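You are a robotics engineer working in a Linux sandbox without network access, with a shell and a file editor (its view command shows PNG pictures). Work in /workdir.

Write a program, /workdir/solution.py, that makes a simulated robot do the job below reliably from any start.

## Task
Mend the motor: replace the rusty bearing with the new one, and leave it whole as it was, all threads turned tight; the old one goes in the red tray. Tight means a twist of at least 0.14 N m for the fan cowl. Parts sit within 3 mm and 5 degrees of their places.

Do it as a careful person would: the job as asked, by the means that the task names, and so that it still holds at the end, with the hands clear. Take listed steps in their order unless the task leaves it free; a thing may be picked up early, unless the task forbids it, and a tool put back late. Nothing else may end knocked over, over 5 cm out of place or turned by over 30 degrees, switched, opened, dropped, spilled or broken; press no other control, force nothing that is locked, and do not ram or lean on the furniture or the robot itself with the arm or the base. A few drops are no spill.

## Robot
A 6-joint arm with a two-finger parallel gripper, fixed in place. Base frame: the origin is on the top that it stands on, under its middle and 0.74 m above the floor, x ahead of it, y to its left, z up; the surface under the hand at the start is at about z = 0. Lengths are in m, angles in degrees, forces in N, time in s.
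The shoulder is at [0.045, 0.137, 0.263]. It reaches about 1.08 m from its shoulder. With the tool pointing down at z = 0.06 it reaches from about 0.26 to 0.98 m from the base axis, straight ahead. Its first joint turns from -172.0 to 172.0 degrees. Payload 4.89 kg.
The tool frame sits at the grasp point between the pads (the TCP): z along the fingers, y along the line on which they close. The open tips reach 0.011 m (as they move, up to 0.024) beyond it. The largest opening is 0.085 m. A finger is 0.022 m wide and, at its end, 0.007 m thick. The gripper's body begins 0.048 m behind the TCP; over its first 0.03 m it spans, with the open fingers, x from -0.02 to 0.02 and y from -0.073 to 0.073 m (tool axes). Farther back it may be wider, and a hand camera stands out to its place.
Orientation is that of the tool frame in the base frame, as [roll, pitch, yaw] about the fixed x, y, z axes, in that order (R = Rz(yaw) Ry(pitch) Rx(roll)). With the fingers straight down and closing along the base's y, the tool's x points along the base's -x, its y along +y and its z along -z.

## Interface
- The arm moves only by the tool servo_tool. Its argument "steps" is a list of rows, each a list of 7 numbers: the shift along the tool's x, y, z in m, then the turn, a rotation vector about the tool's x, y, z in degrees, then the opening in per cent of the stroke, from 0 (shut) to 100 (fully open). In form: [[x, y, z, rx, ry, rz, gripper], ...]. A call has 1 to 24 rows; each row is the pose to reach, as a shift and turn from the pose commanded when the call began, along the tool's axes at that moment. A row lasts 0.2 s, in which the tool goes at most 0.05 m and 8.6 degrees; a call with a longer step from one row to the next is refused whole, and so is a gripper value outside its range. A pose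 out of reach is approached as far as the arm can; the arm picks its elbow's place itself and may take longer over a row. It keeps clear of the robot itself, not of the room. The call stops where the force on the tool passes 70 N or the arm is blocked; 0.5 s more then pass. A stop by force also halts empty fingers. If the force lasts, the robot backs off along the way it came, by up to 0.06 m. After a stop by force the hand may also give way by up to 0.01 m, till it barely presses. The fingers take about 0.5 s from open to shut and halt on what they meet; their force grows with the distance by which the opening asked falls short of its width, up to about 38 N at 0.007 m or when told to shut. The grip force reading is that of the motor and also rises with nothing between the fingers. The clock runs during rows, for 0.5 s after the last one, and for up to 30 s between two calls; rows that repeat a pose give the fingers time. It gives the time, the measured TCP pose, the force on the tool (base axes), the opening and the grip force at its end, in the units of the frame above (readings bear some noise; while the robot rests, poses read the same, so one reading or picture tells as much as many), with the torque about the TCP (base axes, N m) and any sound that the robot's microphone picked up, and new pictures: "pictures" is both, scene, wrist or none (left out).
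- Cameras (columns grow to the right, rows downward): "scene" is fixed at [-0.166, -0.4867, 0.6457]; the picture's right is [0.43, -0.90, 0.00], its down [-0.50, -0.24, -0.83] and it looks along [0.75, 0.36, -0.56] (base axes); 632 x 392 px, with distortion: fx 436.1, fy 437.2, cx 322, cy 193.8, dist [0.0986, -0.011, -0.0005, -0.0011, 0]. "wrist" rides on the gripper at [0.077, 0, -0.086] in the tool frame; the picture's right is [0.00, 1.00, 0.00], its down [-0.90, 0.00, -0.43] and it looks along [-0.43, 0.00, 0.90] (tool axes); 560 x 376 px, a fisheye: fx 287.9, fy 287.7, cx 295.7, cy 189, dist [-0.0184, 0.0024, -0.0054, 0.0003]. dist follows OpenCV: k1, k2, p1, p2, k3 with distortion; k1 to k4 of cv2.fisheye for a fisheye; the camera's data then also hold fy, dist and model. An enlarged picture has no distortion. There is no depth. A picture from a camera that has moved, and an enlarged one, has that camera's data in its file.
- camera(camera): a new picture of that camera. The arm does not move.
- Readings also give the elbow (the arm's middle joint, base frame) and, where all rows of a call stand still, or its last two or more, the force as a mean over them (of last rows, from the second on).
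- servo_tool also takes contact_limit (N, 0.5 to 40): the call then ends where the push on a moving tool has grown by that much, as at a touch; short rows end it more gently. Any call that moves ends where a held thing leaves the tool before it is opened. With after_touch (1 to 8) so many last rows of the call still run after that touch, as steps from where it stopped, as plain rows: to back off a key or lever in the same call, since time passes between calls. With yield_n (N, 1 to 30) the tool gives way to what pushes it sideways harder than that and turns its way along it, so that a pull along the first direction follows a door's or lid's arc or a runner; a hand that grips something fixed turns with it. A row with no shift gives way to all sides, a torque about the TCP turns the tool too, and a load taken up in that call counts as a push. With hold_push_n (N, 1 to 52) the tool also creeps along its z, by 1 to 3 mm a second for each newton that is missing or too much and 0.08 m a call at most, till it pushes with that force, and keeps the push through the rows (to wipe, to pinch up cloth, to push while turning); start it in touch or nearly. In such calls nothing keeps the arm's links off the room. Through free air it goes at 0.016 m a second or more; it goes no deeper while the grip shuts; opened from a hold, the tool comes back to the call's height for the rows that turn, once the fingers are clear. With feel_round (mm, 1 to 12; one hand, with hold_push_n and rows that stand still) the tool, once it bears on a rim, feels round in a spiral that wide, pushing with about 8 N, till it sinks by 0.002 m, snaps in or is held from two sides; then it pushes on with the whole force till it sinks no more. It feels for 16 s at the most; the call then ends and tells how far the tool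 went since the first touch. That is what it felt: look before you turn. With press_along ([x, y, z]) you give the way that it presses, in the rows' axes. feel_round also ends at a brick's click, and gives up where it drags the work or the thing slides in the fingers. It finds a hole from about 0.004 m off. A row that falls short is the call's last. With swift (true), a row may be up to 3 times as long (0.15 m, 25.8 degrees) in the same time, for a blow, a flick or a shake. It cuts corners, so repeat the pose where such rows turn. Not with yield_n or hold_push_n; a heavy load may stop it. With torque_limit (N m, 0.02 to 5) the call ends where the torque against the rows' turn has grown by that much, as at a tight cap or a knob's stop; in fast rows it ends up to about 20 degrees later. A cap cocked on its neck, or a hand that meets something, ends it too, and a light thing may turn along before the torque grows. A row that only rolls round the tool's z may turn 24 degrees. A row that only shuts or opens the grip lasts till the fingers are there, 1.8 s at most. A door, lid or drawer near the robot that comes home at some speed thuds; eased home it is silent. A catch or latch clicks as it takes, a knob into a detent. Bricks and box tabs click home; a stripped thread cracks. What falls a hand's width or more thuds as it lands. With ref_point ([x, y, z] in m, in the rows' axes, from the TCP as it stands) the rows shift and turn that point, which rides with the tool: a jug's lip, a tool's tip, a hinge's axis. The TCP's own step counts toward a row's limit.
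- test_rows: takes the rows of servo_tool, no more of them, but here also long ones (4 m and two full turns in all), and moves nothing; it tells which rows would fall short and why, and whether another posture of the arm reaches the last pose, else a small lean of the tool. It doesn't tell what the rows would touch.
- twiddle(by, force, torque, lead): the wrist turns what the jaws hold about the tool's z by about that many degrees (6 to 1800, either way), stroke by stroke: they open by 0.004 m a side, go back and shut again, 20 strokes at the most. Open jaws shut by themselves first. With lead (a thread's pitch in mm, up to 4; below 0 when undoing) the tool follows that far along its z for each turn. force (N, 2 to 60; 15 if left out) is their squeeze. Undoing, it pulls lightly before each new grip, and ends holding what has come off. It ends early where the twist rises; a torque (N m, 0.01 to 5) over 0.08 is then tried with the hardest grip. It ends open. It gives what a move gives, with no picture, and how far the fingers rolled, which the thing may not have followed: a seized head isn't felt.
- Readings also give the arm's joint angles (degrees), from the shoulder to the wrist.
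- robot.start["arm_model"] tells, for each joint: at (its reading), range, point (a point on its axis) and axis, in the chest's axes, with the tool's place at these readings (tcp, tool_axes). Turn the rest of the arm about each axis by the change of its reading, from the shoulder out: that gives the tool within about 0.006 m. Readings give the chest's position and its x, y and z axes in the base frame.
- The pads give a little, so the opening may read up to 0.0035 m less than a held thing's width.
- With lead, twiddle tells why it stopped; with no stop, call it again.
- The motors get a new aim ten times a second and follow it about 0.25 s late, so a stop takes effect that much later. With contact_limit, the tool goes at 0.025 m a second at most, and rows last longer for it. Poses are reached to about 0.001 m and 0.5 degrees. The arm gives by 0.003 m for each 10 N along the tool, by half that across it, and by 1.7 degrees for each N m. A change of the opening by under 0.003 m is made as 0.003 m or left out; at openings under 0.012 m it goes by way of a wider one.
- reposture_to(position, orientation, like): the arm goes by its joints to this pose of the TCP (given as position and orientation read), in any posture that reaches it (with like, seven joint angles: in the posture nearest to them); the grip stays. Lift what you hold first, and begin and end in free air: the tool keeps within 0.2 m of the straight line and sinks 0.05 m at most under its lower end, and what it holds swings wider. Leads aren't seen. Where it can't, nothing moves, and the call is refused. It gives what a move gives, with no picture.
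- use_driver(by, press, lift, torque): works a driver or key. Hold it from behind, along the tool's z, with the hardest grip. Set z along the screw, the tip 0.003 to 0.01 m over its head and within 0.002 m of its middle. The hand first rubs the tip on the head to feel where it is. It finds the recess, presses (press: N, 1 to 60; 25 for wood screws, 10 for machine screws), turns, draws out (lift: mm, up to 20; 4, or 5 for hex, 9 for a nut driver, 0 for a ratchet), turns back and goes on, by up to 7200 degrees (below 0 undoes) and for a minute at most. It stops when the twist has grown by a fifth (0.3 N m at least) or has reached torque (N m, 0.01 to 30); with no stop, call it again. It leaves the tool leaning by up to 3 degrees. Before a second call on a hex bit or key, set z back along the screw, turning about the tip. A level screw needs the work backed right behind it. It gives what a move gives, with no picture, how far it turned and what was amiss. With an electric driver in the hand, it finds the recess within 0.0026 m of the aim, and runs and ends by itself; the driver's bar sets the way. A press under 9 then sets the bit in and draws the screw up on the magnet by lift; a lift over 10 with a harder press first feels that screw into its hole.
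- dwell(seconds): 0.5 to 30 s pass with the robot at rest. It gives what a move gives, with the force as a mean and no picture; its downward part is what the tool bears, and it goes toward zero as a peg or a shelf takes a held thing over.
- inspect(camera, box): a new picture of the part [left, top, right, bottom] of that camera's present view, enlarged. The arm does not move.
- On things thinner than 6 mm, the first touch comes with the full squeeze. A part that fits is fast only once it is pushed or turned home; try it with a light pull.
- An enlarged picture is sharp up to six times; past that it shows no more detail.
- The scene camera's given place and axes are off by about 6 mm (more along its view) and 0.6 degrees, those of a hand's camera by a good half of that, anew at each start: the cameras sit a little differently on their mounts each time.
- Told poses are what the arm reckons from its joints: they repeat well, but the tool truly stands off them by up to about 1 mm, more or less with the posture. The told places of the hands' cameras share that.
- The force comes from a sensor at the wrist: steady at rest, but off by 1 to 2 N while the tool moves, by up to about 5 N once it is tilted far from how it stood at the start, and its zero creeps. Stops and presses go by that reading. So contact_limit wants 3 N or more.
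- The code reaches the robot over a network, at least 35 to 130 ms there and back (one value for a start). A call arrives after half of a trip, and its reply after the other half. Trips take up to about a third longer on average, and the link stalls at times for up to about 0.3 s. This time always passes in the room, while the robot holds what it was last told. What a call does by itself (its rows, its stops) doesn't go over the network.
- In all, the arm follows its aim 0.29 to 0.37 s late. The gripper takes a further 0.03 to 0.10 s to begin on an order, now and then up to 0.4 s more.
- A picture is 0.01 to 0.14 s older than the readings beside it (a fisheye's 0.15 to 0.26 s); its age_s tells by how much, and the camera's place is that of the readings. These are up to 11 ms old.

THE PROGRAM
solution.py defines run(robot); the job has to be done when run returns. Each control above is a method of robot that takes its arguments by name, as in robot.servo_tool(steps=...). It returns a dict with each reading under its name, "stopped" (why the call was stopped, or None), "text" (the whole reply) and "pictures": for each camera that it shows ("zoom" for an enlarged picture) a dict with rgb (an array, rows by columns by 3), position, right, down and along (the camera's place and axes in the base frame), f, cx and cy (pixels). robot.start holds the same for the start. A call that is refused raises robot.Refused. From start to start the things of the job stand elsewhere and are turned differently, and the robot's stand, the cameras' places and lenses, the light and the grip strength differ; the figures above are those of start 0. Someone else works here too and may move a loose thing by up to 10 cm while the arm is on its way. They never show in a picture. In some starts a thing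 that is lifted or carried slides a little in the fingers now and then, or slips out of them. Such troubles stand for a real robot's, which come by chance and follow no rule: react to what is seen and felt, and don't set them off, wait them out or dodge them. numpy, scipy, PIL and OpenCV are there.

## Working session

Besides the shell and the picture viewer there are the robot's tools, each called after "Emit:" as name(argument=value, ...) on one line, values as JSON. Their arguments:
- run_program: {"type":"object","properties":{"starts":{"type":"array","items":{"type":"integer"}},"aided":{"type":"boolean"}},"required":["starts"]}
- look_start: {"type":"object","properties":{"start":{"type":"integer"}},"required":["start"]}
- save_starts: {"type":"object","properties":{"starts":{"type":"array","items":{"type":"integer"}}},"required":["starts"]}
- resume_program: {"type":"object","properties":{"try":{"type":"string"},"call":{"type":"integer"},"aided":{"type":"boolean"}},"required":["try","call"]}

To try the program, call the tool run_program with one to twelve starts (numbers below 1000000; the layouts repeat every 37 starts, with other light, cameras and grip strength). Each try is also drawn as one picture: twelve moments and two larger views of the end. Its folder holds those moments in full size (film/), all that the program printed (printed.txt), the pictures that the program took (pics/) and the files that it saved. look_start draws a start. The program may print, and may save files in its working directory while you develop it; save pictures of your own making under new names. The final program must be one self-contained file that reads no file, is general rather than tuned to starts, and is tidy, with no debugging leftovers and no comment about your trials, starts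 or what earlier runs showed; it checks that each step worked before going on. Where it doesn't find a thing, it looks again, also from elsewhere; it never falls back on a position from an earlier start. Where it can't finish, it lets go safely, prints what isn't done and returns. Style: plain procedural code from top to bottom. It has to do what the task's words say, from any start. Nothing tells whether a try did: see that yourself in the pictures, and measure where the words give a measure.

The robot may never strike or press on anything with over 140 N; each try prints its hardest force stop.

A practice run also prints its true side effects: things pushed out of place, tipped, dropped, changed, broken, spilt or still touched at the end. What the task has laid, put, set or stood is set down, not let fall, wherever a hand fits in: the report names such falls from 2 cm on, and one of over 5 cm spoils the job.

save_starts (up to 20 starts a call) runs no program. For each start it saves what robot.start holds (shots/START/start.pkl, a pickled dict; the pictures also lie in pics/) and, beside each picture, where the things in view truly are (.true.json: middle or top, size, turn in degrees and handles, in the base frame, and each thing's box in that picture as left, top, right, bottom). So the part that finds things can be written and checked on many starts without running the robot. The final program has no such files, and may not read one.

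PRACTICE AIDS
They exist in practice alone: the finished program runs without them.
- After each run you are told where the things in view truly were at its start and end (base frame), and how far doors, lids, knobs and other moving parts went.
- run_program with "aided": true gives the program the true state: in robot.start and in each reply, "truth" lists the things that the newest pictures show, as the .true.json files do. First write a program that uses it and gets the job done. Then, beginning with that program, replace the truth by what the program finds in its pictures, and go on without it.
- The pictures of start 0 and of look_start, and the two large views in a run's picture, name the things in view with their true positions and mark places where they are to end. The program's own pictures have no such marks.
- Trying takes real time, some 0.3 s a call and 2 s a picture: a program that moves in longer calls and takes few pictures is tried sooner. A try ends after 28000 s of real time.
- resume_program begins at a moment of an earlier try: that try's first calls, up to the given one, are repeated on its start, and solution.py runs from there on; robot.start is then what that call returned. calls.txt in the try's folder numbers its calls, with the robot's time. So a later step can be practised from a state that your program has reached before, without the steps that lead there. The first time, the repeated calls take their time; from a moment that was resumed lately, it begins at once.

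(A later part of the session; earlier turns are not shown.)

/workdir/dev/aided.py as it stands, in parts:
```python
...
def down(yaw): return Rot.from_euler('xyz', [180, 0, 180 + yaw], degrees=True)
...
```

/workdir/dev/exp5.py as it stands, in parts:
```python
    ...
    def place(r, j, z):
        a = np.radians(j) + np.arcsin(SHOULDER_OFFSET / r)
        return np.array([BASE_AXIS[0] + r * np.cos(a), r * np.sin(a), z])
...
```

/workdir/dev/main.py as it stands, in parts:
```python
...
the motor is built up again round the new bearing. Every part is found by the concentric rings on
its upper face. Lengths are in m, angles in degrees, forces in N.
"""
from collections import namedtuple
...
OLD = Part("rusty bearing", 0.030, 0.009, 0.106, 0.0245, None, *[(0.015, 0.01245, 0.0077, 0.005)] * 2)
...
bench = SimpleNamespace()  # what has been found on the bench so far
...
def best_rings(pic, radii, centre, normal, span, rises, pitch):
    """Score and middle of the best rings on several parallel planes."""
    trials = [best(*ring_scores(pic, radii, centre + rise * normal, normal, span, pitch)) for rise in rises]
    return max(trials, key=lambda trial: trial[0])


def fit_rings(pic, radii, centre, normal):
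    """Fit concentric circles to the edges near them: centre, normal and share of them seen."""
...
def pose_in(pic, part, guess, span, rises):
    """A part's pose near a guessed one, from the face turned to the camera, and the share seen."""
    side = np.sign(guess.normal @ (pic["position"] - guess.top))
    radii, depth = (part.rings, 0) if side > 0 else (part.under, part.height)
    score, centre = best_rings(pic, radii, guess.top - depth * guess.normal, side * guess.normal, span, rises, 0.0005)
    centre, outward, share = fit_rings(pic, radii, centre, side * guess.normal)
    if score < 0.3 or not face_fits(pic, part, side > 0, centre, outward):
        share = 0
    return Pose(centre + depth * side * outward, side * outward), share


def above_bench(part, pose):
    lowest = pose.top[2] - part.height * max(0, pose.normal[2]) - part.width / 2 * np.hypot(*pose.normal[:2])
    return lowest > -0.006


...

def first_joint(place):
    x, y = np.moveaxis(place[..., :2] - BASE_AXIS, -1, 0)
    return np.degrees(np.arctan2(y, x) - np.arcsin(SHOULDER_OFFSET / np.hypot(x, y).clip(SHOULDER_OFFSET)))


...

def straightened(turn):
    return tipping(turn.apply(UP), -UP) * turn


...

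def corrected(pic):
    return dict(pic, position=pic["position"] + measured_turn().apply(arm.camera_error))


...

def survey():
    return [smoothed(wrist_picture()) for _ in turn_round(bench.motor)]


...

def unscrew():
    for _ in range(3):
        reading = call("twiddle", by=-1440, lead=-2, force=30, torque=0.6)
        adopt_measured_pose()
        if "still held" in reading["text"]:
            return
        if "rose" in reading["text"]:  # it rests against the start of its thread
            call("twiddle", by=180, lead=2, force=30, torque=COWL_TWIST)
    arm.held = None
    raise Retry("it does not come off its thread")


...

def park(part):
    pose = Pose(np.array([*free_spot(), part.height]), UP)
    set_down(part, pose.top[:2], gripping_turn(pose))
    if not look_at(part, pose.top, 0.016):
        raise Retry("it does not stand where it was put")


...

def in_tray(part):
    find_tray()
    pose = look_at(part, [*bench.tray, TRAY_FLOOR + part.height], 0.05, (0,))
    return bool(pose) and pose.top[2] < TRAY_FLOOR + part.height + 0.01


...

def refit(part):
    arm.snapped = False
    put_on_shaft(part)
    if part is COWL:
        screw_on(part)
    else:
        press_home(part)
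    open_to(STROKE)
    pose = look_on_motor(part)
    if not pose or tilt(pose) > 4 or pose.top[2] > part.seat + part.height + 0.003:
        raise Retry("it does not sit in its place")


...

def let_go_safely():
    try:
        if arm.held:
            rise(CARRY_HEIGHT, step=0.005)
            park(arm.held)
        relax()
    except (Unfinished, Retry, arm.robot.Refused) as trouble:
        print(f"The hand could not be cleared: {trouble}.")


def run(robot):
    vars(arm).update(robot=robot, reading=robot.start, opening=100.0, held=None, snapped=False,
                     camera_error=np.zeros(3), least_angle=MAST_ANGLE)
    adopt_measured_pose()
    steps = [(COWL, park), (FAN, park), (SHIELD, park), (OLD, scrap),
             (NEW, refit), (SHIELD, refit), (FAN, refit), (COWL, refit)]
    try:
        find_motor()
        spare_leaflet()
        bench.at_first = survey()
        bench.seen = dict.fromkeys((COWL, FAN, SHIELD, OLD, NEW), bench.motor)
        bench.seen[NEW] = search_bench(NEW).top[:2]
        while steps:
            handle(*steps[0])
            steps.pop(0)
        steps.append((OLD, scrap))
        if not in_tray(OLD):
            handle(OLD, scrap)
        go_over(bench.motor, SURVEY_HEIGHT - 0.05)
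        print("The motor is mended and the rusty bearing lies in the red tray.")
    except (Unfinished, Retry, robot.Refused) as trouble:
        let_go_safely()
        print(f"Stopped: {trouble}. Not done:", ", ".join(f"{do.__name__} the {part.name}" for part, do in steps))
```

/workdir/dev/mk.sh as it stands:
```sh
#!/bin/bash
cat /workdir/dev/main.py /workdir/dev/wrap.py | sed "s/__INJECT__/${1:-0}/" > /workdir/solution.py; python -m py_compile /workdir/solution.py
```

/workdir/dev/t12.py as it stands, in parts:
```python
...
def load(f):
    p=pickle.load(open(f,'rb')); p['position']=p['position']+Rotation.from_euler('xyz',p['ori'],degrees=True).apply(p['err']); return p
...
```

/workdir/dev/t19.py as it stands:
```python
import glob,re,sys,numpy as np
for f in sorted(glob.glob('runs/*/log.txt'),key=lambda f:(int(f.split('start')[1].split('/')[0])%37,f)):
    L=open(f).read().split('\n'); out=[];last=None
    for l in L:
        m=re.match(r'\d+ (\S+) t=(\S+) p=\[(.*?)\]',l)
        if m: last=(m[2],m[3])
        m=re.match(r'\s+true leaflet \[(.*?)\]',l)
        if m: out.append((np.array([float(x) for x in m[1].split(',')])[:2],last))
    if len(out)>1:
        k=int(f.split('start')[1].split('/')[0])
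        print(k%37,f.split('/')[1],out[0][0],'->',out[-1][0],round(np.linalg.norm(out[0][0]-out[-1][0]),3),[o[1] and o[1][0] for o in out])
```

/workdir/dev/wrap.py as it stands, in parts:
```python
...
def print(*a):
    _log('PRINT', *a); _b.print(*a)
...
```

Emit:
run_program(starts=[113,124,114,125,117,121,116,115,127,118,151,162], aided=true)

```text
start 113: the program ran to its end; ended at 678 s after 289 calls; force stops 0; side effects: none; picture: runs/046_start113/film.png
truly, at the start (base frame, m): new bearing middle [0.613, -0.275, 0.009], turned 21.0 degrees; motor fan middle [0.55, -0.115, 0.129], turned 0.0 degrees; fan cowl middle [0.55, -0.115, 0.116], turned 0.0 degrees; red tray top [0.31, -0.14, 0.004], turned 0.0 degrees; leaflet middle [0.499, 0.119, 0.133], turned 10.0 degrees
truly, at the end (base frame, m): motor fan middle [0.55, -0.115, 0.129], turned -1.0 degrees; fan cowl middle [0.55, -0.115, 0.116], turned 1.0 degrees; rusty bearing middle [0.305, -0.14, 0.009], turned -6.0 degrees; red tray top [0.31, -0.14, 0.004], turned 0.0 degrees; leaflet middle [0.499, 0.119, 0.133], turned 10.0 degrees; white spares tray middle [0.614, -0.275, 0.007], turned 21.0 degrees; red tray middle [0.31, -0.14, 0.015], turned 0.0 degrees
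The motor is mended and the rusty bearing lies in the red tray.

start 124: the program ran to its end; ended at 645 s after 287 calls; force stops 0; side effects: none; picture: runs/046_start124/film.png
truly, at the start (base frame, m): new bearing middle [0.692, -0.305, 0.009], turned 17.0 degrees; motor fan middle [0.5, -0.215, 0.129], turned 0.0 degrees; fan cowl middle [0.5, -0.215, 0.116], turned 0.0 degrees; red tray top [0.26, -0.24, 0.004], turned 0.0 degrees; white spares tray middle [0.692, -0.305, 0.007], turned 17.0 degrees; leaflet middle [0.553, 0.084, 0.133], turned -13.0 degrees
truly, at the end (base frame, m): motor fan middle [0.5, -0.215, 0.129], turned -3.0 degrees; fan cowl middle [0.5, -0.215, 0.116], turned 3.0 degrees; rusty bearing middle [0.26, -0.244, 0.009], turned -83.0 degrees; red tray top [0.26, -0.24, 0.004], turned 0.0 degrees; white spares tray middle [0.692, -0.306, 0.007], turned 17.0 degrees; leaflet middle [0.553, 0.084, 0.133], turned -13.0 degrees; red tray middle [0.26, -0.24, 0.015], turned 0.0 degrees
The motor is mended and the rusty bearing lies in the red tray.

start 114: the program ran to its end; ended at 706 s after 293 calls; force stops 0; side effects: none; picture: runs/046_start114/film.png
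truly, at the start (base frame, m): new bearing middle [0.564, -0.345, 0.009], turned -28.0 degrees; motor fan middle [0.45, -0.215, 0.129], turned 0.0 degrees; fan cowl middle [0.45, -0.215, 0.116], turned 0.0 degrees; red tray top [0.21, -0.24, 0.004], turned 0.0 degrees; leaflet middle [0.409, 0.007, 0.133], turned 4.0 degrees
truly, at the end (base frame, m): motor fan middle [0.45, -0.215, 0.129], turned 0.0 degrees; fan cowl middle [0.45, -0.215, 0.116], turned 3.0 degrees; rusty bearing middle [0.217, -0.234, 0.009], turned -102.0 degrees; red tray top [0.21, -0.24, 0.004], turned 0.0 degrees; leaflet middle [0.418, -0.034, 0.133], turned 14.0 degrees; white spares tray middle [0.563, -0.345, 0.007], turned -28.0 degrees; red tray middle [0.21, -0.24, 0.015], turned 0.0 degrees
The motor is mended and the rusty bearing lies in the red tray.

start 125: the program ran to its end; ended at 702 s after 286 calls; force stops 0; side effects: none; picture: runs/046_start125/film.png
truly, at the start (base frame, m): new bearing middle [0.33, -0.68, 0.009], turned -31.0 degrees; motor fan middle [0.272, -0.435, 0.129], turned -45.0 degrees; fan cowl middle [0.272, -0.435, 0.116], turned -45.0 degrees; red tray top [0.085, -0.283, 0.004], turned -45.0 degrees; red tray middle [0.085, -0.283, 0.015], turned -45.0 degrees; leaflet middle [0.487, -0.347, 0.133], turned -52.0 degrees
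truly, at the end (base frame, m): motor fan middle [0.272, -0.435, 0.129], turned -45.0 degrees; fan cowl middle [0.272, -0.435, 0.116], turned -41.0 degrees; rusty bearing middle [0.076, -0.275, 0.009], turned -137.0 degrees; red tray top [0.085, -0.283, 0.004], turned -45.0 degrees; leaflet middle [0.487, -0.347, 0.133], turned -52.0 degrees; red tray middle [0.085, -0.283, 0.015], turned -45.0 degrees; white spares tray middle [0.33, -0.68, 0.007], turned -31.0 degrees
The motor is mended and the rusty bearing lies in the red tray.

start 117: the program ran to its end; ended at 743 s after 327 calls; force stops 0; side effects: none; picture: runs/046_start117/film.png
truly, at the start (base frame, m): new bearing middle [0.407, -0.625, 0.009], turned -58.0 degrees; motor fan middle [0.343, -0.435, 0.129], turned -45.0 degrees; fan cowl middle [0.343, -0.435, 0.116], turned -45.0 degrees; red tray top [0.156, -0.283, 0.004], turned -45.0 degrees; red tray middle [0.156, -0.283, 0.015], turned -45.0 degrees; white spares tray middle [0.407, -0.625, 0.007], turned -58.0 degrees; leaflet middle [0.537, -0.251, 0.133], turned -46.0 degrees
truly, at the end (base frame, m): motor fan middle [0.343, -0.435, 0.129], turned -47.0 degrees; fan cowl middle [0.343, -0.435, 0.116], turned -47.0 degrees; rusty bearing middle [0.16, -0.273, 0.009], turned -40.0 degrees; red tray top [0.155, -0.283, 0.004], turned -45.0 degrees; leaflet middle [0.537, -0.251, 0.133], turned -46.0 degrees; white spares tray middle [0.407, -0.625, 0.007], turned -58.0 degrees; red tray middle [0.155, -0.283, 0.015], turned -45.0 degrees
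rusty bearing: it slipped out of the fingers
The motor is mended and the rusty bearing lies in the red tray.

start 121: the program ran to its end; ended at 1362 s after 558 calls; force stops 0; side effects: none; picture: runs/046_start121/film.png
truly, at the start (base frame, m): new bearing middle [0.773, -0.119, 0.009], turned 12.0 degrees; motor fan middle [0.6, -0.165, 0.129], turned 0.0 degrees; fan cowl middle [0.6, -0.165, 0.116], turned 0.0 degrees; red tray top [0.36, -0.19, 0.004], turned 0.0 degrees; leaflet middle [0.535, 0.067, 0.133], turned 2.0 degrees; red tray middle [0.36, -0.19, 0.015], turned 0.0 degrees; white spares tray middle [0.773, -0.119, 0.007], turned 12.0 degrees
truly, at the end (base frame, m): motor fan middle [0.6, -0.165, 0.129], turned -1.0 degrees; fan cowl middle [0.6, -0.165, 0.116], turned -2.0 degrees; rusty bearing middle [0.359, -0.188, 0.009], turned -2.0 degrees; red tray top [0.36, -0.19, 0.004], turned 0.0 degrees; leaflet middle [0.535, 0.067, 0.133], turned 2.0 degrees; white spares tray middle [0.772, -0.119, 0.007], turned 12.0 degrees; red tray middle [0.36, -0.19, 0.015], turned 0.0 degrees
end shield: it slipped out of the fingers
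end shield: it slipped out of the fingers
end shield: it had to be stood up first
rusty bearing: it slipped out of the fingers
new bearing: it slipped out of the fingers
The motor is mended and the rusty bearing lies in the red tray.

start 116: the program ran to its end; ended at 708 s after 290 calls; force stops 0; side effects: none; picture: runs/046_start116/film.png
truly, at the start (base frame, m): new bearing middle [0.725, -0.275, 0.009], turned 36.0 degrees; motor fan middle [0.5, -0.215, 0.129], turned 0.0 degrees; fan cowl middle [0.5, -0.215, 0.116], turned 0.0 degrees; red tray top [0.26, -0.24, 0.004], turned 0.0 degrees
truly, at the end (base frame, m): motor fan middle [0.5, -0.215, 0.129], turned -1.0 degrees; fan cowl middle [0.5, -0.215, 0.116], turned 1.0 degrees; rusty bearing middle [0.265, -0.243, 0.009], turned -85.0 degrees; red tray top [0.26, -0.24, 0.004], turned 0.0 degrees; leaflet middle [0.46, 0.037, 0.133], turned -4.0 degrees; red tray middle [0.26, -0.24, 0.015], turned 0.0 degrees; white spares tray middle [0.725, -0.275, 0.007], turned 36.0 degrees
The motor is mended and the rusty bearing lies in the red tray.

start 115: the program ran to its end; ended at 645 s after 276 calls; force stops 0; side effects: none; picture: runs/046_start115/film.png
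truly, at the start (base frame, m): new bearing middle [0.328, -0.384, 0.008], turned 111.0 degrees; motor fan middle [0.265, -0.6, 0.129], turned 90.0 degrees; fan cowl middle [0.265, -0.6, 0.116], turned 90.0 degrees; red tray top [0.29, -0.84, 0.004], turned 90.0 degrees; white spares tray middle [0.328, -0.384, 0.007], turned 111.0 degrees
truly, at the end (base frame, m): motor fan middle [0.265, -0.6, 0.129], turned 90.0 degrees; fan cowl middle [0.265, -0.6, 0.116], turned -88.0 degrees; rusty bearing middle [0.289, -0.838, 0.008], turned 89.0 degrees; red tray top [0.29, -0.84, 0.004], turned 90.0 degrees; white spares tray middle [0.328, -0.384, 0.007], turned 111.0 degrees; leaflet middle [-0.045, -0.597, 0.133], turned 87.0 degrees; red tray middle [0.29, -0.84, 0.015], turned 90.0 degrees
The motor is mended and the rusty bearing lies in the red tray.

start 127: the program ran to its end; ended at 629 s after 271 calls; force stops 0; side effects: none; picture: runs/046_start127/film.png
truly, at the start (base frame, m): new bearing middle [0.31, -0.278, 0.009], turned -173.0 degrees; motor fan middle [0.55, -0.285, 0.129], turned -180.0 degrees; fan cowl middle [0.55, -0.285, 0.116], turned -180.0 degrees; red tray top [0.79, -0.26, 0.004], turned -180.0 degrees
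truly, at the end (base frame, m): motor fan middle [0.55, -0.285, 0.129], turned 180.0 degrees; fan cowl middle [0.55, -0.285, 0.116], turned 2.0 degrees; rusty bearing middle [0.785, -0.26, 0.009], turned -180.0 degrees; red tray top [0.79, -0.26, 0.004], turned -180.0 degrees; leaflet middle [0.424, -0.485, 0.133], turned -179.0 degrees; red tray middle [0.79, -0.26, 0.015], turned -180.0 degrees; white spares tray middle [0.31, -0.278, 0.007], turned -173.0 degrees
The motor is mended and the rusty bearing lies in the red tray.

start 118: the program ran to its end; ended at 651 s after 297 calls; force stops 0; side effects: none; picture: runs/046_start118/film.png
truly, at the start (base frame, m): new bearing middle [0.268, -0.371, 0.008], turned 73.0 degrees; motor fan middle [0.165, -0.6, 0.129], turned 90.0 degrees; fan cowl middle [0.165, -0.6, 0.116], turned 90.0 degrees; red tray top [0.19, -0.84, 0.004], turned 90.0 degrees; white spares tray middle [0.268, -0.371, 0.007], turned 73.0 degrees
truly, at the end (base frame, m): motor fan middle [0.165, -0.6, 0.129], turned 90.0 degrees; fan cowl middle [0.165, -0.6, 0.116], turned -90.0 degrees; rusty bearing middle [0.188, -0.842, 0.008], turned 90.0 degrees; red tray top [0.19, -0.84, 0.004], turned 90.0 degrees; leaflet middle [-0.068, -0.476, 0.133], turned 73.0 degrees; red tray middle [0.19, -0.84, 0.015], turned 90.0 degrees; white spares tray middle [0.268, -0.371, 0.007], turned 73.0 degrees
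The motor is mended and the rusty bearing lies in the red tray.

start 151: the program ran to its end; ended at 714 s after 287 calls; force stops 0; side effects: none; picture: runs/046_start151/film.png
truly, at the start (base frame, m): new bearing middle [0.564, -0.345, 0.009], turned -28.0 degrees; motor fan middle [0.45, -0.215, 0.129], turned 0.0 degrees; fan cowl middle [0.45, -0.215, 0.116], turned 0.0 degrees; red tray top [0.21, -0.24, 0.004], turned 0.0 degrees; leaflet middle [0.409, 0.007, 0.133], turned 4.0 degrees
truly, at the end (base frame, m): motor fan middle [0.45, -0.215, 0.129], turned 0.0 degrees; fan cowl middle [0.45, -0.215, 0.116], turned -166.0 degrees; rusty bearing middle [0.221, -0.238, 0.009], turned -102.0 degrees; red tray top [0.21, -0.24, 0.004], turned 0.0 degrees; leaflet middle [0.417, -0.034, 0.133], turned 14.0 degrees; white spares tray middle [0.564, -0.345, 0.007], turned -28.0 degrees; red tray middle [0.21, -0.24, 0.015], turned 0.0 degrees
The motor is mended and the rusty bearing lies in the red tray.

start 162: the program ran to its end; ended at 684 s after 284 calls; force stops 0; side effects: none; picture: runs/046_start162/film.png
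truly, at the start (base frame, m): new bearing middle [0.33, -0.68, 0.009], turned -31.0 degrees; motor fan middle [0.272, -0.435, 0.129], turned -45.0 degrees; fan cowl middle [0.272, -0.435, 0.116], turned -45.0 degrees; red tray top [0.085, -0.283, 0.004], turned -45.0 degrees; leaflet middle [0.487, -0.347, 0.133], turned -52.0 degrees
truly, at the end (base frame, m): motor fan middle [0.272, -0.435, 0.129], turned -46.0 degrees; fan cowl middle [0.272, -0.435, 0.116], turned -44.0 degrees; rusty bearing middle [0.081, -0.274, 0.009], turned -163.0 degrees; red tray top [0.085, -0.283, 0.004], turned -45.0 degrees; leaflet middle [0.487, -0.347, 0.133], turned -52.0 degrees; red tray middle [0.085, -0.283, 0.015], turned -45.0 degrees; white spares tray middle [0.33, -0.68, 0.007], turned -31.0 degrees
The motor is mended and the rusty bearing lies in the red tray.
```

```bash
cd /workdir; for k in 151 114 115 127; do echo == $k; grep -n "screw_on" runs/046_start$k/log.txt | cut -c1-330; tail -8 runs/046_start$k/log.txt | cut -c1-250; done; ls runs/046_start151 | head -30
```

```text
== 151
387:274 refit>screw_on t=692.3 p=[0.45, -0.2147, 0.1275] o=[179.8, 0.6, 156.8] F=[-0.6, 0.1, 0.2] Mz=0.03 w=0.0701 j6=-23.4 fingers rolled: 886.0 | strokes: 7 | stopped: the twist at the wrist rose to the torque asked for
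389:275 refit>screw_on>open_to t=694.0 p=[0.45, -0.2148, 0.1278] o=[179.8, 0.6, 156.8] F=[-0.5, -0.1, 0.1] Mz=0.02 w=0.0559 j6=-23.4 
390:276 refit>screw_on t=695.3 p=[0.45, -0.2148, 0.1278] o=[179.8, 0.6, 156.7] F=[-0.7, 0.0, -0.2] Mz=0.27 w=0.0559 j6=-23.3 
391:277 refit>screw_on>open_to t=696.8 p=[0.45, -0.2147, 0.1277] o=[179.8, 0.6, 156.2] F=[-0.6, 0.3, 0.0] Mz=0.02 w=0.0852 j6=-22.8 
283 viewpoints>go_over>rise t=707.3 p=[0.4499, -0.2141, 0.2106] o=[180.0, 0.1, -82.9] F=[-0.3, 0.4, -0.1] Mz=0.02 w=0.0852 j6=-143.4 
284 find_tray>viewpoints>go_over t=710.6 p=[0.3258, -0.2433, 0.2099] o=[-179.8, 0.2, -166.8] F=[0.0, 0.3, 0.1] Mz=0.02 w=0.0852 j6=-77.6 
285 in_tray>find_tray>wrist_picture camera
286 look_at>look_at>close_up inspect
      face rusty bearing [ 0.2222 -0.2376  0.0119] share 0.82 tilt 1.3 OK
287 go_over t=714.1 p=[0.45, -0.2141, 0.31] o=[179.8, -0.2, -83.0] F=[-0.9, 0.3, 0.0] Mz=0.01 w=0.0852 j6=-143.1 
PRINT The motor is mended and the rusty bearing lies in the red tray.
motor [ 0.45   -0.2146] err [-0.0004 -0.0001 -0.002 ]
== 114
394:280 refit>screw_on t=682.8 p=[0.4501, -0.2153, 0.1277] o=[179.6, 0.5, 139.6] F=[0.9, -0.3, 0.0] Mz=0.01 w=0.0697 j6=-6.3 fingers rolled: 733.0 | strokes: 6 | stopped: the twist at the wrist rose to the torque asked for
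396:281 refit>screw_on>open_to t=684.7 p=[0.4501, -0.2154, 0.128] o=[179.6, 0.5, 139.6] F=[1.2, -0.3, 0.0] Mz=0.0 w=0.0559 j6=-6.2 
397:282 refit>screw_on t=686.0 p=[0.4501, -0.2154, 0.128] o=[179.6, 0.5, 139.5] F=[1.0, -0.3, 0.1] Mz=0.24 w=0.0559 j6=-6.2 
398:283 refit>screw_on>open_to t=687.6 p=[0.4501, -0.2154, 0.128] o=[179.6, 0.5, 139.0] F=[1.2, -0.3, -0.2] Mz=-0.01 w=0.0853 j6=-5.7 
289 viewpoints>go_over>rise t=698.7 p=[0.4499, -0.2146, 0.2101] o=[-179.9, -0.1, -83.5] F=[0.7, 0.1, -0.4] Mz=0.0 w=0.0853 j6=-142.9 
290 find_tray>viewpoints>go_over t=702.1 p=[0.3257, -0.2427, 0.21] o=[-179.8, 0.2, -167.2] F=[1.3, -0.1, 0.3] Mz=-0.01 w=0.0853 j6=-77.2 
291 in_tray>find_tray>wrist_picture camera
292 look_at>look_at>close_up inspect
      face rusty bearing [ 0.2166 -0.2341  0.0132] share 0.89 tilt 2.4 OK
293 go_over t=705.7 p=[0.4498, -0.2142, 0.3101] o=[-179.9, 0.1, -83.5] F=[0.7, -0.3, -0.2] Mz=-0.02 w=0.0853 j6=-142.9 
PRINT The motor is mended and the rusty bearing lies in the red tray.
motor [ 0.4498 -0.2145] err [-0.0023  0.0002  0.0031]
== 115
364:263 refit>screw_on t=626.7 p=[0.265, -0.6003, 0.1303] o=[-179.9, 0.4, 54.8] F=[1.3, 0.1, 0.6] Mz=0.0 w=0.0696 j6=42.0 fingers rolled: 722.0 | strokes: 6 | stopped: the twist at the wrist rose to the torque asked for
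366:264 refit>screw_on>open_to t=628.3 p=[0.265, -0.6003, 0.1306] o=[-179.9, 0.4, 54.8] F=[1.0, 0.2, 1.1] Mz=0.0 w=0.056 j6=42.0 
367:265 refit>screw_on t=629.7 p=[0.265, -0.6003, 0.1306] o=[-179.9, 0.5, 54.7] F=[1.1, 0.2, 0.7] Mz=0.23 w=0.056 j6=42.1 
368:266 refit>screw_on>open_to t=631.3 p=[0.265, -0.6003, 0.1306] o=[-179.9, 0.5, 53.9] F=[1.4, 0.2, 0.9] Mz=0.0 w=0.0851 j6=42.9 
272 viewpoints>go_over>rise t=640.2 p=[0.2648, -0.5998, 0.2101] o=[179.8, 0.0, 5.1] F=[0.7, 0.1, 0.0] Mz=0.0 w=0.0851 j6=91.6 
273 find_tray>viewpoints>go_over t=642.6 p=[0.2777, -0.8002, 0.21] o=[179.9, 0.0, 5.1] F=[0.5, 0.6, 0.1] Mz=0.0 w=0.0851 j6=90.8 
274 in_tray>find_tray>wrist_picture camera
275 look_at>look_at>close_up inspect
      face rusty bearing [ 0.2898 -0.8383  0.0131] share 0.87 tilt 0.3 OK
276 go_over t=645.3 p=[0.2652, -0.5992, 0.3099] o=[179.8, 0.0, 5.1] F=[0.0, -0.5, 0.2] Mz=-0.01 w=0.0851 j6=91.6 
PRINT The motor is mended and the rusty bearing lies in the red tray.
motor [ 0.2651 -0.5996] err [-0.0047 -0.      0.0056]
== 127
357:258 refit>screw_on t=611.0 p=[0.5499, -0.2852, 0.128] o=[179.6, 0.2, 136.8] F=[1.0, 0.2, 0.6] Mz=0.03 w=0.0696 j6=-0.9 fingers rolled: 725.0 | strokes: 7 | stopped: the twist at the wrist rose to the torque asked for
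359:259 refit>screw_on>open_to t=612.6 p=[0.5499, -0.2852, 0.1283] o=[179.6, 0.2, 136.9] F=[0.8, 0.5, 0.7] Mz=0.03 w=0.056 j6=-0.9 
360:260 refit>screw_on t=613.9 p=[0.5499, -0.2852, 0.1282] o=[179.7, 0.2, 136.8] F=[0.8, 0.2, 0.7] Mz=0.27 w=0.056 j6=-0.8 
361:261 refit>screw_on>open_to t=615.5 p=[0.5499, -0.2852, 0.1282] o=[179.7, 0.2, 136.3] F=[0.9, 0.6, 0.9] Mz=0.03 w=0.0853 j6=-0.3 
267 viewpoints>go_over>rise t=623.9 p=[0.5501, -0.2855, 0.2104] o=[179.8, 0.0, 98.0] F=[1.5, -0.5, 0.0] Mz=0.01 w=0.0853 j6=38.0 
268 find_tray>viewpoints>go_over t=626.5 p=[0.7886, -0.2603, 0.2101] o=[179.9, -0.1, 98.0] F=[0.8, -0.1, 0.5] Mz=0.02 w=0.0853 j6=52.3 
269 in_tray>find_tray>wrist_picture camera
270 look_at>look_at>close_up inspect
      face rusty bearing [ 0.7838 -0.2595  0.0127] share 0.89 tilt 0.6 OK
271 go_over t=629.2 p=[0.5501, -0.2853, 0.3098] o=[179.8, 0.0, 98.0] F=[1.4, -0.1, -0.2] Mz=0.03 w=0.0853 j6=38.1 
PRINT The motor is mended and the rusty bearing lies in the red tray.
motor [ 0.5497 -0.2852] err [-0.0028 -0.0011 -0.0005]
001.pkl
005.pkl
008.pkl
011.pkl
013.pkl
015.pkl
017.pkl
019.pkl
022.pkl
023.pkl
026.pkl
031.pkl
036.pkl
042.pkl
048.pkl
053.pkl
058.pkl
066.pkl
073.pkl
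079.pkl
084.pkl
092.pkl
098.pkl
103.pkl
108.pkl
119.pkl
130.pkl
131.pkl
135.pkl
136.pkl
```

View /workdir/runs/046_start151/film.png

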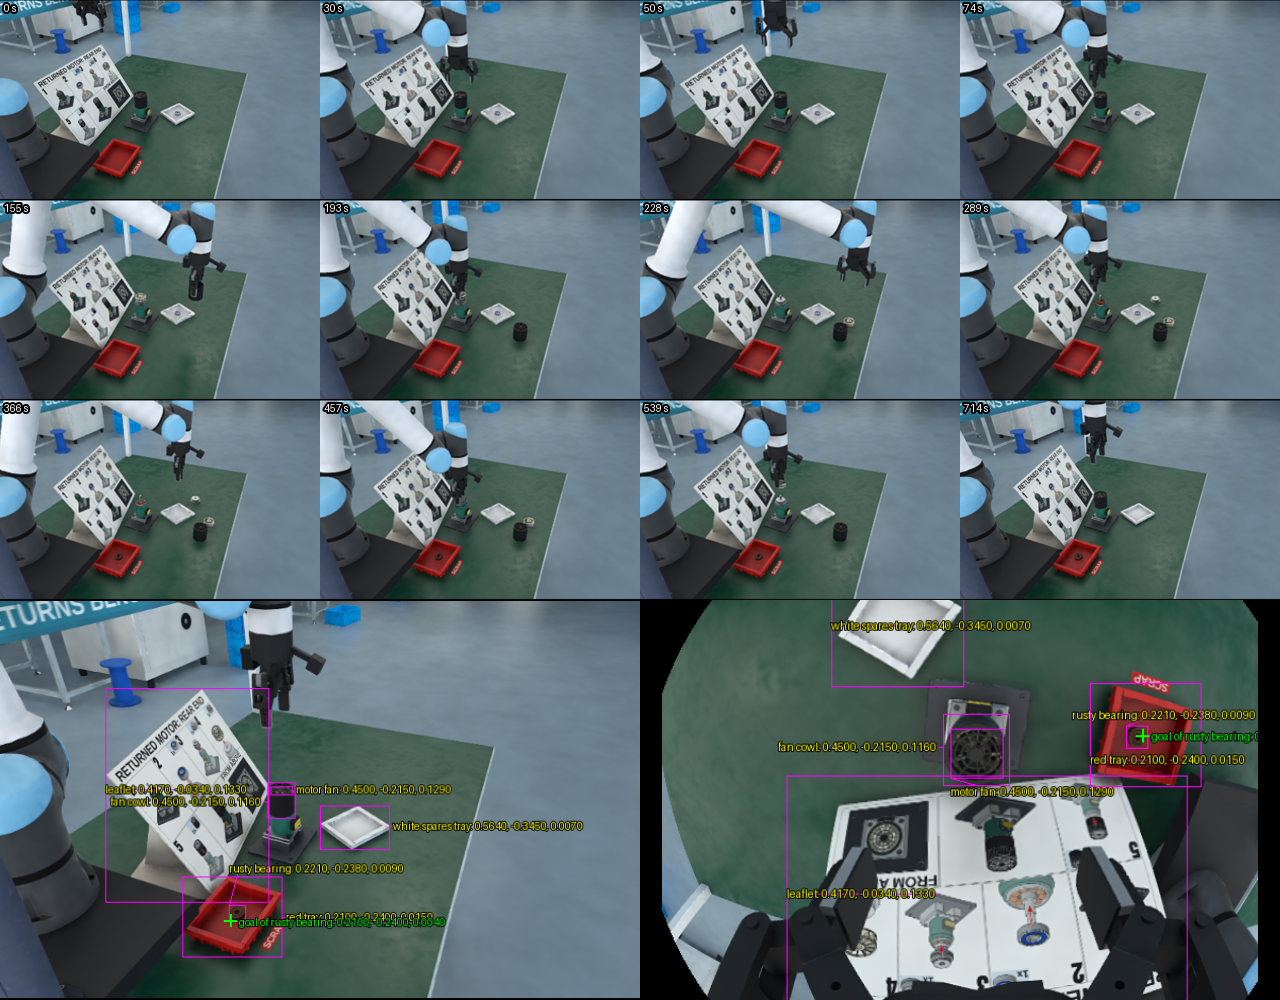

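```bash
cd /workdir; cat > dev/t20.py <<'E'
import glob,pickle,re,sys,numpy as np
for d in sorted(glob.glob(sys.argv[1])):
    ps=sorted(glob.glob(d+'/*.pkl'))
    if not ps: continue
    def cowl(ps):
        for p in ps:
            t=pickle.load(open(p,'rb')).get('truth') or []
            for x in t:
                if x['name']=='fan cowl': return x
    a,b=cowl(ps[:4]),cowl(ps[::-1][:4])
    if not a or not b: continue
    L=open(d+'/log.txt').read()
    tw=re.findall(r'screw_on t=.*?Mz=(\S+) w=\S+ j6=\S+ ?(.*)',L)
    k=[k for k in a if 'turn' in k or 'yaw' in k][0]
    print(d[5:],a[k],b[k],'diff',round((b[k]-a[k]+90)%180-90,1),round((b[k]-a[k]+90)%360-90,1),'z',a['centre'][2],b['centre'][2],'tilt',b['tilt'],[(x[0],x[1][16:22]) for x in tw])
print(a)
E
python dev/t20.py 'runs/04[0-6]_*'; python dev/t20.py 'runs/03[5-9]_*'
```

```text
044_start111 0.0 2.0 diff 2.0 2.0 z 0.116 0.116 tilt 0 [('-0.01', '714.0 '), ('0.23', '')]
044_start112 0.0 2.0 diff 2.0 2.0 z 0.116 0.116 tilt 0 [('-0.01', '721.0 '), ('0.23', '')]
044_start114 0.0 0.0 diff 0.0 0.0 z 0.116 0.116 tilt 0 [('-0.01', '728.0 '), ('0.23', '')]
044_start119 0.0 5.0 diff 5.0 5.0 z 0.116 0.116 tilt 0 [('-0.02', '732.0 '), ('0.22', '')]
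044_start120 0.0 3.0 diff 3.0 3.0 z 0.116 0.116 tilt 0 [('-0.02', '711.0 '), ('0.22', '')]
044_start121 0.0 2.0 diff 2.0 2.0 z 0.116 0.116 tilt 0 [('0.0', '712.0 '), ('0.25', '')]
044_start122 -180.0 2.0 diff 2.0 182.0 z 0.116 0.116 tilt 0 [('0.01', '726.0 '), ('0.24', '')]
044_start123 0.0 -2.0 diff -2.0 -2.0 z 0.116 0.116 tilt 0 [('-0.02', '722.0 '), ('0.25', '')]
044_start124 0.0 0.0 diff 0.0 0.0 z 0.116 0.116 tilt 0 [('-0.03', '727.0 '), ('0.21', '')]
044_start128 0.0 3.0 diff 3.0 3.0 z 0.116 0.116 tilt 0 [('0.03', '713.0 '), ('0.27', '')]
044_start154 -45.0 -46.0 diff -1.0 -1.0 z 0.116 0.116 tilt 0 [('0.01', '704.0 '), ('0.26', '')]
044_start162 -45.0 -43.0 diff 2.0 2.0 z 0.116 0.116 tilt 0 [('-0.02', '711.0 '), ('0.22', '')]
045_start113 0.0 -3.0 diff -3.0 -3.0 z 0.116 0.028 tilt 0 []
045_start114 0.0 0.0 diff 0.0 0.0 z 0.116 0.116 tilt 0 [('0.0', '728.0 '), ('0.25', '')]
045_start116 0.0 0.0 diff 0.0 0.0 z 0.116 0.116 tilt 0 [('0.0', '723.0 '), ('0.24', '')]
045_start117 -45.0 -45.0 diff 0.0 0.0 z 0.116 0.116 tilt 0 [('0.0', '704.0 '), ('0.26', '')]
045_start124 0.0 45.0 diff 45.0 45.0 z 0.116 0.116 tilt 0 [('-0.02', '727.0 '), ('0.21', '')]
045_start125 -45.0 -45.0 diff 0.0 0.0 z 0.116 0.116 tilt 0 [('0.01', '714.0 '), ('0.26', '')]
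045_start151 0.0 -1.0 diff -1.0 -1.0 z 0.116 0.116 tilt 0 [('0.03', '732.0 '), ('0.26', '')]
045_start156 0.0 -1.0 diff -1.0 -1.0 z 0.116 0.116 tilt 0 [('-0.01', '739.0 '), ('0.26', '')]
046_start113 0.0 1.0 diff 1.0 1.0 z 0.116 0.116 tilt 0 [('0.0', '716.0 '), ('0.23', '')]
046_start114 0.0 3.0 diff 3.0 3.0 z 0.116 0.116 tilt 0 [('0.01', '733.0 '), ('0.24', '')]
046_start115 90.0 -88.0 diff 2.0 182.0 z 0.116 0.116 tilt 0 [('0.0', '722.0 '), ('0.23', '')]
046_start116 0.0 1.0 diff 1.0 1.0 z 0.116 0.116 tilt 0 [('0.0', '728.0 '), ('0.24', '')]
046_start117 -45.0 -47.0 diff -2.0 -2.0 z 0.116 0.116 tilt 0 [('-0.01', '704.0 '), ('0.26', '')]
046_start118 90.0 -90.0 diff 0.0 180.0 z 0.116 0.116 tilt 0 [('0.03', '721.0 '), ('0.25', '')]
046_start121 0.0 -2.0 diff -2.0 -2.0 z 0.116 0.116 tilt 0 [('-0.02', '717.0 '), ('0.23', '')]
046_start124 0.0 3.0 diff 3.0 3.0 z 0.116 0.116 tilt 0 [('-0.03', '733.0 '), ('0.2', ''), ('0.21', '')]
046_start125 -45.0 -41.0 diff 4.0 4.0 z 0.116 0.116 tilt 0 [('0.0', '715.0 '), ('0.25', '')]
046_start127 -180.0 2.0 diff 2.0 182.0 z 0.116 0.116 tilt 0 [('0.03', '725.0 '), ('0.27', '')]
046_start151 0.0 -166.0 diff 14.0 194.0 z 0.116 0.116 tilt 0 [('0.03', '886.0 '), ('0.27', '')]
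046_start162 -45.0 -44.0 diff 1.0 1.0 z 0.116 0.116 tilt 0 [('-0.02', '716.0 '), ('0.2', ''), ('0.21', '')]
{'name': 'fan cowl', 'centre': [0.272, -0.435, 0.116], 'size': [0.056, 0.056, 0.056], 'yaw': -45.0, 'tilt': 0, 'foot_top_z': [0.088, 0.144]}
036_start113 0.0 2.0 diff 2.0 2.0 z 0.116 0.116 tilt 0 [('-0.02', '717.0 '), ('0.21', '')]
036_start115 90.0 -88.0 diff 2.0 182.0 z 0.116 0.116 tilt 0 [('0.0', '733.0 '), ('0.26', '')]
036_start116 0.0 -2.0 diff -2.0 -2.0 z 0.116 0.116 tilt 0 [('0.01', '729.0 '), ('0.22', '')]
036_start117 -45.0 -46.0 diff -1.0 -1.0 z 0.116 0.116 tilt 0 [('0.01', '722.0 '), ('0.24', '')]
036_start118 90.0 -91.0 diff -1.0 179.0 z 0.116 0.116 tilt 0 [('0.03', '722.0 '), ('0.27', '')]
036_start121 0.0 -2.0 diff -2.0 -2.0 z 0.116 0.116 tilt 0 [('0.01', '723.0 '), ('0.29', '')]
036_start125 -45.0 -44.0 diff 1.0 1.0 z 0.116 0.116 tilt 0 [('0.0', '714.0 '), ('0.26', '')]
036_start126 -180.0 1.0 diff 1.0 181.0 z 0.116 0.116 tilt 0 [('0.01', '726.0 '), ('0.25', '')]
036_start127 -180.0 -1.0 diff -1.0 179.0 z 0.116 0.116 tilt 0 [('0.01', '725.0 '), ('0.24', '')]
036_start129 -45.0 -43.0 diff 2.0 2.0 z 0.116 0.116 tilt 0 [('0.03', '702.0 '), ('0.27', '')]
036_start130 0.0 1.0 diff 1.0 1.0 z 0.116 0.116 tilt 0 [('-0.01', '709.0 '), ('0.24', '')]
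036_start14 -45.0 -46.0 diff -1.0 -1.0 z 0.116 0.116 tilt 0 [('-0.02', '731.0 '), ('0.23', '')]
{'name': 'fan cowl', 'centre': [0.272, -0.435, 0.116], 'size': [0.056, 0.056, 0.056], 'yaw': -45.0, 'tilt': 0, 'foot_top_z': [0.088, 0.144]}
```

```bash
cd /workdir; grep -n -B14 -A6 "refit>screw_on t=692.3" runs/046_start151/log.txt | cut -c1-260; grep -n "unscrew" runs/046_start151/log.txt runs/046_start114/log.txt | cut -c1-400; ls runs/046_start151 | grep -v pkl; tail -20 runs/046_start151/calls.txt | cut -c1-250
```

```text
373-266 take>grasp>open_to t=594.0 p=[0.4504, -0.4824, 0.0392] o=[-179.6, 0.0, -93.5] F=[-0.5, 0.6, 0.4] Mz=0.02 w=0.0559 j6=-150.1 
374-267 take>rise t=596.9 p=[0.4502, -0.4821, 0.2095] o=[-179.6, 0.0, -93.5] F=[-0.3, 0.4, -0.9] Mz=0.02 w=0.0559 j6=-150.1 
375-      true fan cowl [0.45, -0.483, 0.198] tilt 0
376-268 refit>put_on_shaft>go_over t=600.8 p=[0.4496, -0.2143, 0.2094] o=[-179.8, 0.2, -83.1] F=[-0.2, -0.4, -0.7] Mz=0.03 w=0.0559 j6=-143.3 
377-      true fan cowl [0.45, -0.215, 0.198] tilt 0
378-269 refit>put_on_shaft>go_over t=602.4 p=[0.4496, -0.2146, 0.1977] o=[-179.8, 0.1, -83.1] F=[-0.6, 0.4, 0.4] Mz=0.03 w=0.0559 j6=-143.3 
379-      true fan cowl [0.45, -0.215, 0.187] tilt 0
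380-270 look_at>look_at>close_up inspect
381-      face fan cowl [ 0.4497 -0.2147  0.2141] share 0.87 tilt 0.9 OK
382-271 refit>put_on_shaft t=603.8 p=[0.4502, -0.2155, 0.1978] o=[-179.8, 0.1, -83.1] F=[-0.5, 0.4, 0.1] Mz=0.03 w=0.0559 j6=-143.4 
383-272 refit>put_on_shaft>lower t=608.4 p=[0.4502, -0.2151, 0.1452] o=[-179.8, 0.2, -83.2] F=[-0.6, 0.5, -0.5] Mz=0.01 w=0.0559 j6=-143.3 stopped in row 20: the force on the tool changed by as much as was asked; the commanded pose now lies on the row's line, 
384-      true fan cowl [0.45, -0.216, 0.134] tilt 0
385-273 refit>put_on_shaft t=626.9 p=[0.4497, -0.2142, 0.1294] o=[-179.8, -0.5, -82.5] F=[3.8, -1.2, -2.4] Mz=0.0 w=0.0559 j6=-143.8 the tool went since the first touch: [-0.0001, 0.0003, -0.0011]
386-      true fan cowl [0.45, -0.215, 0.119] tilt 0
387:274 refit>screw_on t=692.3 p=[0.45, -0.2147, 0.1275] o=[179.8, 0.6, 156.8] F=[-0.6, 0.1, 0.2] Mz=0.03 w=0.0701 j6=-23.4 fingers rolled: 886.0 | strokes: 7 | stopped: the twist at the wrist rose to the torque asked for
388-      true fan cowl [0.45, -0.215, 0.116] tilt 0
389-275 refit>screw_on>open_to t=694.0 p=[0.45, -0.2148, 0.1278] o=[179.8, 0.6, 156.8] F=[-0.5, -0.1, 0.1] Mz=0.02 w=0.0559 j6=-23.4 
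390-276 refit>screw_on t=695.3 p=[0.45, -0.2148, 0.1278] o=[179.8, 0.6, 156.7] F=[-0.7, 0.0, -0.2] Mz=0.27 w=0.0559 j6=-23.3 
391-277 refit>screw_on>open_to t=696.8 p=[0.45, -0.2147, 0.1277] o=[179.8, 0.6, 156.2] F=[-0.6, 0.3, 0.0] Mz=0.02 w=0.0852 j6=-22.8 
392-278 refit>open_to t=698.1 p=[0.45, -0.2148, 0.1277] o=[179.8, 0.6, 156.2] F=[-0.4, 0.3, 0.2] Mz=0.02 w=0.0852 j6=-22.8 
393-279 look_on_motor>go_over>rise t=700.2 p=[0.4495, -0.2142, 0.2104] o=[179.8, 0.6, 156.2] F=[-0.4, 0.1, -0.1] Mz=0.01 w=0.0852 j6=-22.8 
runs/046_start151/log.txt:55:38 take>unscrew t=147.1 p=[0.4497, -0.2148, 0.1369] o=[-179.7, 0.3, -73.1] F=[0.0, -0.2, -0.2] Mz=0.01 w=0.0559 j6=-153.5 fingers rolled: -730.0 | strokes: 5 | stopped: it has come off its thread and is still held
runs/046_start114/log.txt:63:43 take>unscrew t=151.8 p=[0.4499, -0.2148, 0.1377] o=[-179.8, 0.3, -73.4] F=[0.3, 0.4, -1.1] Mz=0.0 w=0.0559 j6=-153.2 fingers rolled: -730.0 | strokes: 5 | stopped: it has come off its thread and is still held
calls.txt
film
film.png
log.txt
pics
printed.txt
solution.py
268 600.8 s servo_tool
269 602.4 s servo_tool
270 602.4 s inspect
271 603.8 s servo_tool
272 608.4 s servo_tool
273 626.9 s servo_tool
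274 692.3 s twiddle
275 694.0 s servo_tool
276 695.3 s servo_tool
277 696.8 s servo_tool
278 698.1 s servo_tool
279 700.2 s servo_tool
280 704.5 s servo_tool
281 705.9 s servo_tool
282 705.9 s inspect
283 707.3 s servo_tool
284 710.6 s servo_tool
285 710.7 s camera
286 710.8 s inspect
287 714.1 s servo_tool
```

```bash
cd /workdir; cp dev/main.py dev/main_v5.py; python -m pyflakes dev/main.py 2>&1 | head; awk 'length>115{print FILENAME": "FNR": "length}' dev/main.py; python - <<'E'
import ast,re
src=open('/workdir/dev/main.py').read(); t=ast.parse(src)
names=[n.name for n in t.body if isinstance(n,(ast.FunctionDef,ast.ClassDef))]
for n in t.body:
    if isinstance(n,ast.Assign):
        for x in n.targets:
            names+= [y.id for y in ast.walk(x) if isinstance(y,ast.Name)]
for n in names:
    c=len(re.findall(r'\b'+n+r'\b',src))
    if c<2: print('unused',n)
print(len(names))
print(sorted([(n.end_lineno-n.lineno+1,n.name) for n in t.body if isinstance(n,ast.FunctionDef)])[-8:])
print([n.name for n in t.body if isinstance(n,ast.FunctionDef) and not ast.get_docstring(n)])
E
python dev/t19.py | tail -30; for k in 113 124 114 125 117 121 116 115 127 118 151 162; do python - <<E
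import re
L=open('/workdir/runs/046_start$k/log.txt').read().split('\n'); m=[]
for l in L:
    x=re.match(r'(\d+) (\S+) t=.*F=\[(.*?)\]',l)
    if x:
        f=[float(v) for v in x[3].split(',')]; m.append((round(sum(v*v for v in f)**.5,1),x[1],x[2]))
print($k,sorted(m)[-1],sorted([x for x in m if 'press' not in x[2] and 'pull' not in x[2]])[-2:])
E
done
```

```text
python3.13: No module named pyflakes
dev/main.py: 258: 118
123
[(18, 'turning_place'), (19, 'go_over'), (19, 'press_home'), (19, 'take'), (22, 'motor_candidates'), (23, 'run'), (28, 'fit_rings'), (30, 'move')]
['smoothed', 'is_green', 'is_red', 'level_grid', 'circle', 'unit', 'angle', 'tilt', 'lies_flat', 'best', 'above_bench', 'call', 'measured_place', 'measured_turn', 'adopt_measured_pose', 'first_joint', 'straightened', 'at_height', 'rise', 'open_to', 'reachable', 'corrected', 'wrist_picture', 'on_shaft', 'survey', 'unscrew', 'release', 'park', 'in_tray', 'refit', 'let_go_safely', 'run']
3 015_start3 [0.409 0.007] -> [ 0.488 -0.042] 0.093 [None, '10.0', '123.0', '124.9', '132.4', '263.9', '269.1', '273.6', '281.6', '285.4']
3 016_start40 [0.409 0.007] -> [ 0.488 -0.041] 0.092 [None, '15.8', '125.5', '127.6', '135.1', '270.5', '275.7', '280.2', '291.6']
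3 017_start77 [0.409 0.007] -> [ 0.465 -0.043] 0.075 [None, '18.2', '143.5', '195.4']
3 019_start3 [0.409 0.007] -> [ 0.414 -0.044] 0.051 [None, '9.8', '64.0', '70.5', '157.4', '161.7', '172.2', '329.2', '334.4', '338.9', '346.0', '353.3', '360.8']
3 044_start114 [0.409 0.007] -> [ 0.408 -0.047] 0.054 [None, '18.4', '68.7', '155.9', '159.0', '165.7', '302.8', '308.2', '312.7', '324.1', '327.4', '335.0', '339.6']
3 045_start114 [0.409 0.007] -> [ 0.418 -0.035] 0.043 [None, '18.2', '69.9', '156.8', '165.4', '570.3']
3 045_start151 [0.409 0.007] -> [ 0.417 -0.034] 0.042 [None, '17.5', '59.9', '66.5', '155.1', '163.6', '167.6']
3 046_start114 [0.409 0.007] -> [ 0.418 -0.034] 0.042 [None, '18.4', '72.5', '160.2', '170.1', '174.1']
3 046_start151 [0.409 0.007] -> [ 0.417 -0.034] 0.042 [None, '17.6', '61.4', '67.9', '155.5', '163.9', '168.0']
5 015_start5 [0.442 0.039] -> [0.464 0.033] 0.023 ['51.2', '174.4']
5 016_start42 [0.439 0.04 ] -> [0.463 0.033] 0.025 ['50.8', '173.7']
5 017_start79 [0.435 0.041] -> [0.454 0.04 ] 0.019 ['50.4', '60.0', '116.0', '184.8', '201.5']
5 019_start5 [0.442 0.039] -> [0.463 0.034] 0.022 ['51.1', '205.4']
5 036_start116 [0.435 0.041] -> [0.462 0.035] 0.028 ['50.2', '56.8', '99.1', '187.7']
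5 045_start116 [0.435 0.041] -> [0.459 0.036] 0.025 ['50.2', '56.8', '100.2', '209.2', '254.6']
5 046_start116 [0.435 0.041] -> [0.46  0.037] 0.025 ['50.2', '56.8', '98.9', '208.0', '343.7']
113 (47.1, '171', 'refit>press_home') [(3.0, '63', 'take>grasp>open_to'), (3.1, '87', 'take>grasp>open_to')]
124 (45.7, '170', 'refit>press_home') [(3.3, '84', 'take>grasp>open_to'), (4.9, '192', 'take>grasp>open_to')]
114 (47.6, '177', 'refit>press_home') [(3.9, '91', 'take>grasp>open_to'), (4.5, '42', 'take>grasp>open_to')]
125 (47.7, '171', 'refit>press_home') [(2.3, '201', 'refit>put_on_shaft'), (4.1, '38', 'take>grasp>open_to')]
117 (47.2, '209', 'refit>press_home') [(3.1, '87', 'take>grasp>open_to'), (4.4, '154', 'take>grasp>open_to')]
121 (47.2, '441', 'refit>press_home') [(4.7, '537', 'take>grasp>open_to'), (17.2, '544', 'refit>put_on_shaft')]
116 (44.9, '171', 'refit>press_home') [(4.7, '62', 'take>grasp>open_to'), (4.7, '86', 'take>grasp>open_to')]
115 (47.0, '165', 'refit>press_home') [(3.9, '255', 'take>grasp>open_to'), (4.9, '185', 'take>grasp>open_to')]
127 (44.1, '161', 'refit>press_home') [(3.1, '108', 'take>grasp>open_to'), (3.1, '144', 'refit>put_on_shaft>lower')]
118 (47.5, '167', 'refit>press_home') [(1.8, '208', 'refit>put_on_shaft'), (2.9, '239', 'take>grasp>open_to')]
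151 (46.6, '170', 'refit>press_home') [(3.2, '85', 'take>grasp>open_to'), (4.7, '273', 'refit>put_on_shaft')]
162 (48.1, '169', 'refit>press_home') [(1.9, '70', 'park>set_down>lower'), (3.5, '109', 'take>grasp>open_to')]
```

```bash
cd /workdir; python - <<'E'
p='dev/main.py'; s=open(p).read()
def rep(a,b):
    global s
    assert s.count(a)==1,(a,s.count(a)); s=s.replace(a,b)
rep('''its upper face. Lengths are in m, angles in degrees, forces in N.
''','''its upper face. A part that has slipped or been moved is looked for, stood up if it has toppled,
and taken afresh. Lengths are in m, angles in degrees, forces in N, twists in N m.
''')
def doc(head,text):
    rep(head+'\n',head+'\n    """'+text+'"""\n')
doc('def above_bench(part, pose):','Whether a pose is possible, with no corner of the part sunk into the bench.')
doc('def first_joint(place):','Angle of the first joint with the wrist over a place.')
doc('def straightened(turn):','The nearest way of holding the hand with the fingers straight down.')
doc('def corrected(pic):',"A wrist picture with the camera's measured offset added to its place.")
doc('def survey():','Pictures of the whole bench from high over the motor.')
doc('def unscrew():','Turn the held cowl until it has come off its thread.')
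doc('def park(part):','Stand the held part on a free place of the bench.')
doc('def in_tray(part):','Whether the part is seen lying on the floor of the red tray.')
doc('def refit(part):','Fix the held part to the motor and see that it sits in its place.')
doc('def let_go_safely():','Set down what is held and lift the open hand clear.')
rep('''    score, centre = best_rings(pic, radii, guess.top - depth * guess.normal, side * guess.normal, span, rises, 0.0005)
    centre, outward, share = fit_rings(pic, radii, centre, side * guess.normal)
''','''    outward = side * guess.normal
    score, centre = best_rings(pic, radii, guess.top - depth * guess.normal, outward, span, rises, 0.0005)
    centre, outward, share = fit_rings(pic, radii, centre, outward)
''')
rep('''        steps.append((OLD, scrap))
''','''        steps.append((OLD, scrap))  # it may have been moved since
''')
open(p,'w').write(s)
E
awk 'length>112{print FNR": "length}' dev/main.py; dev/mk.sh 0.04
```

```text
565: 115
1016: 114
```

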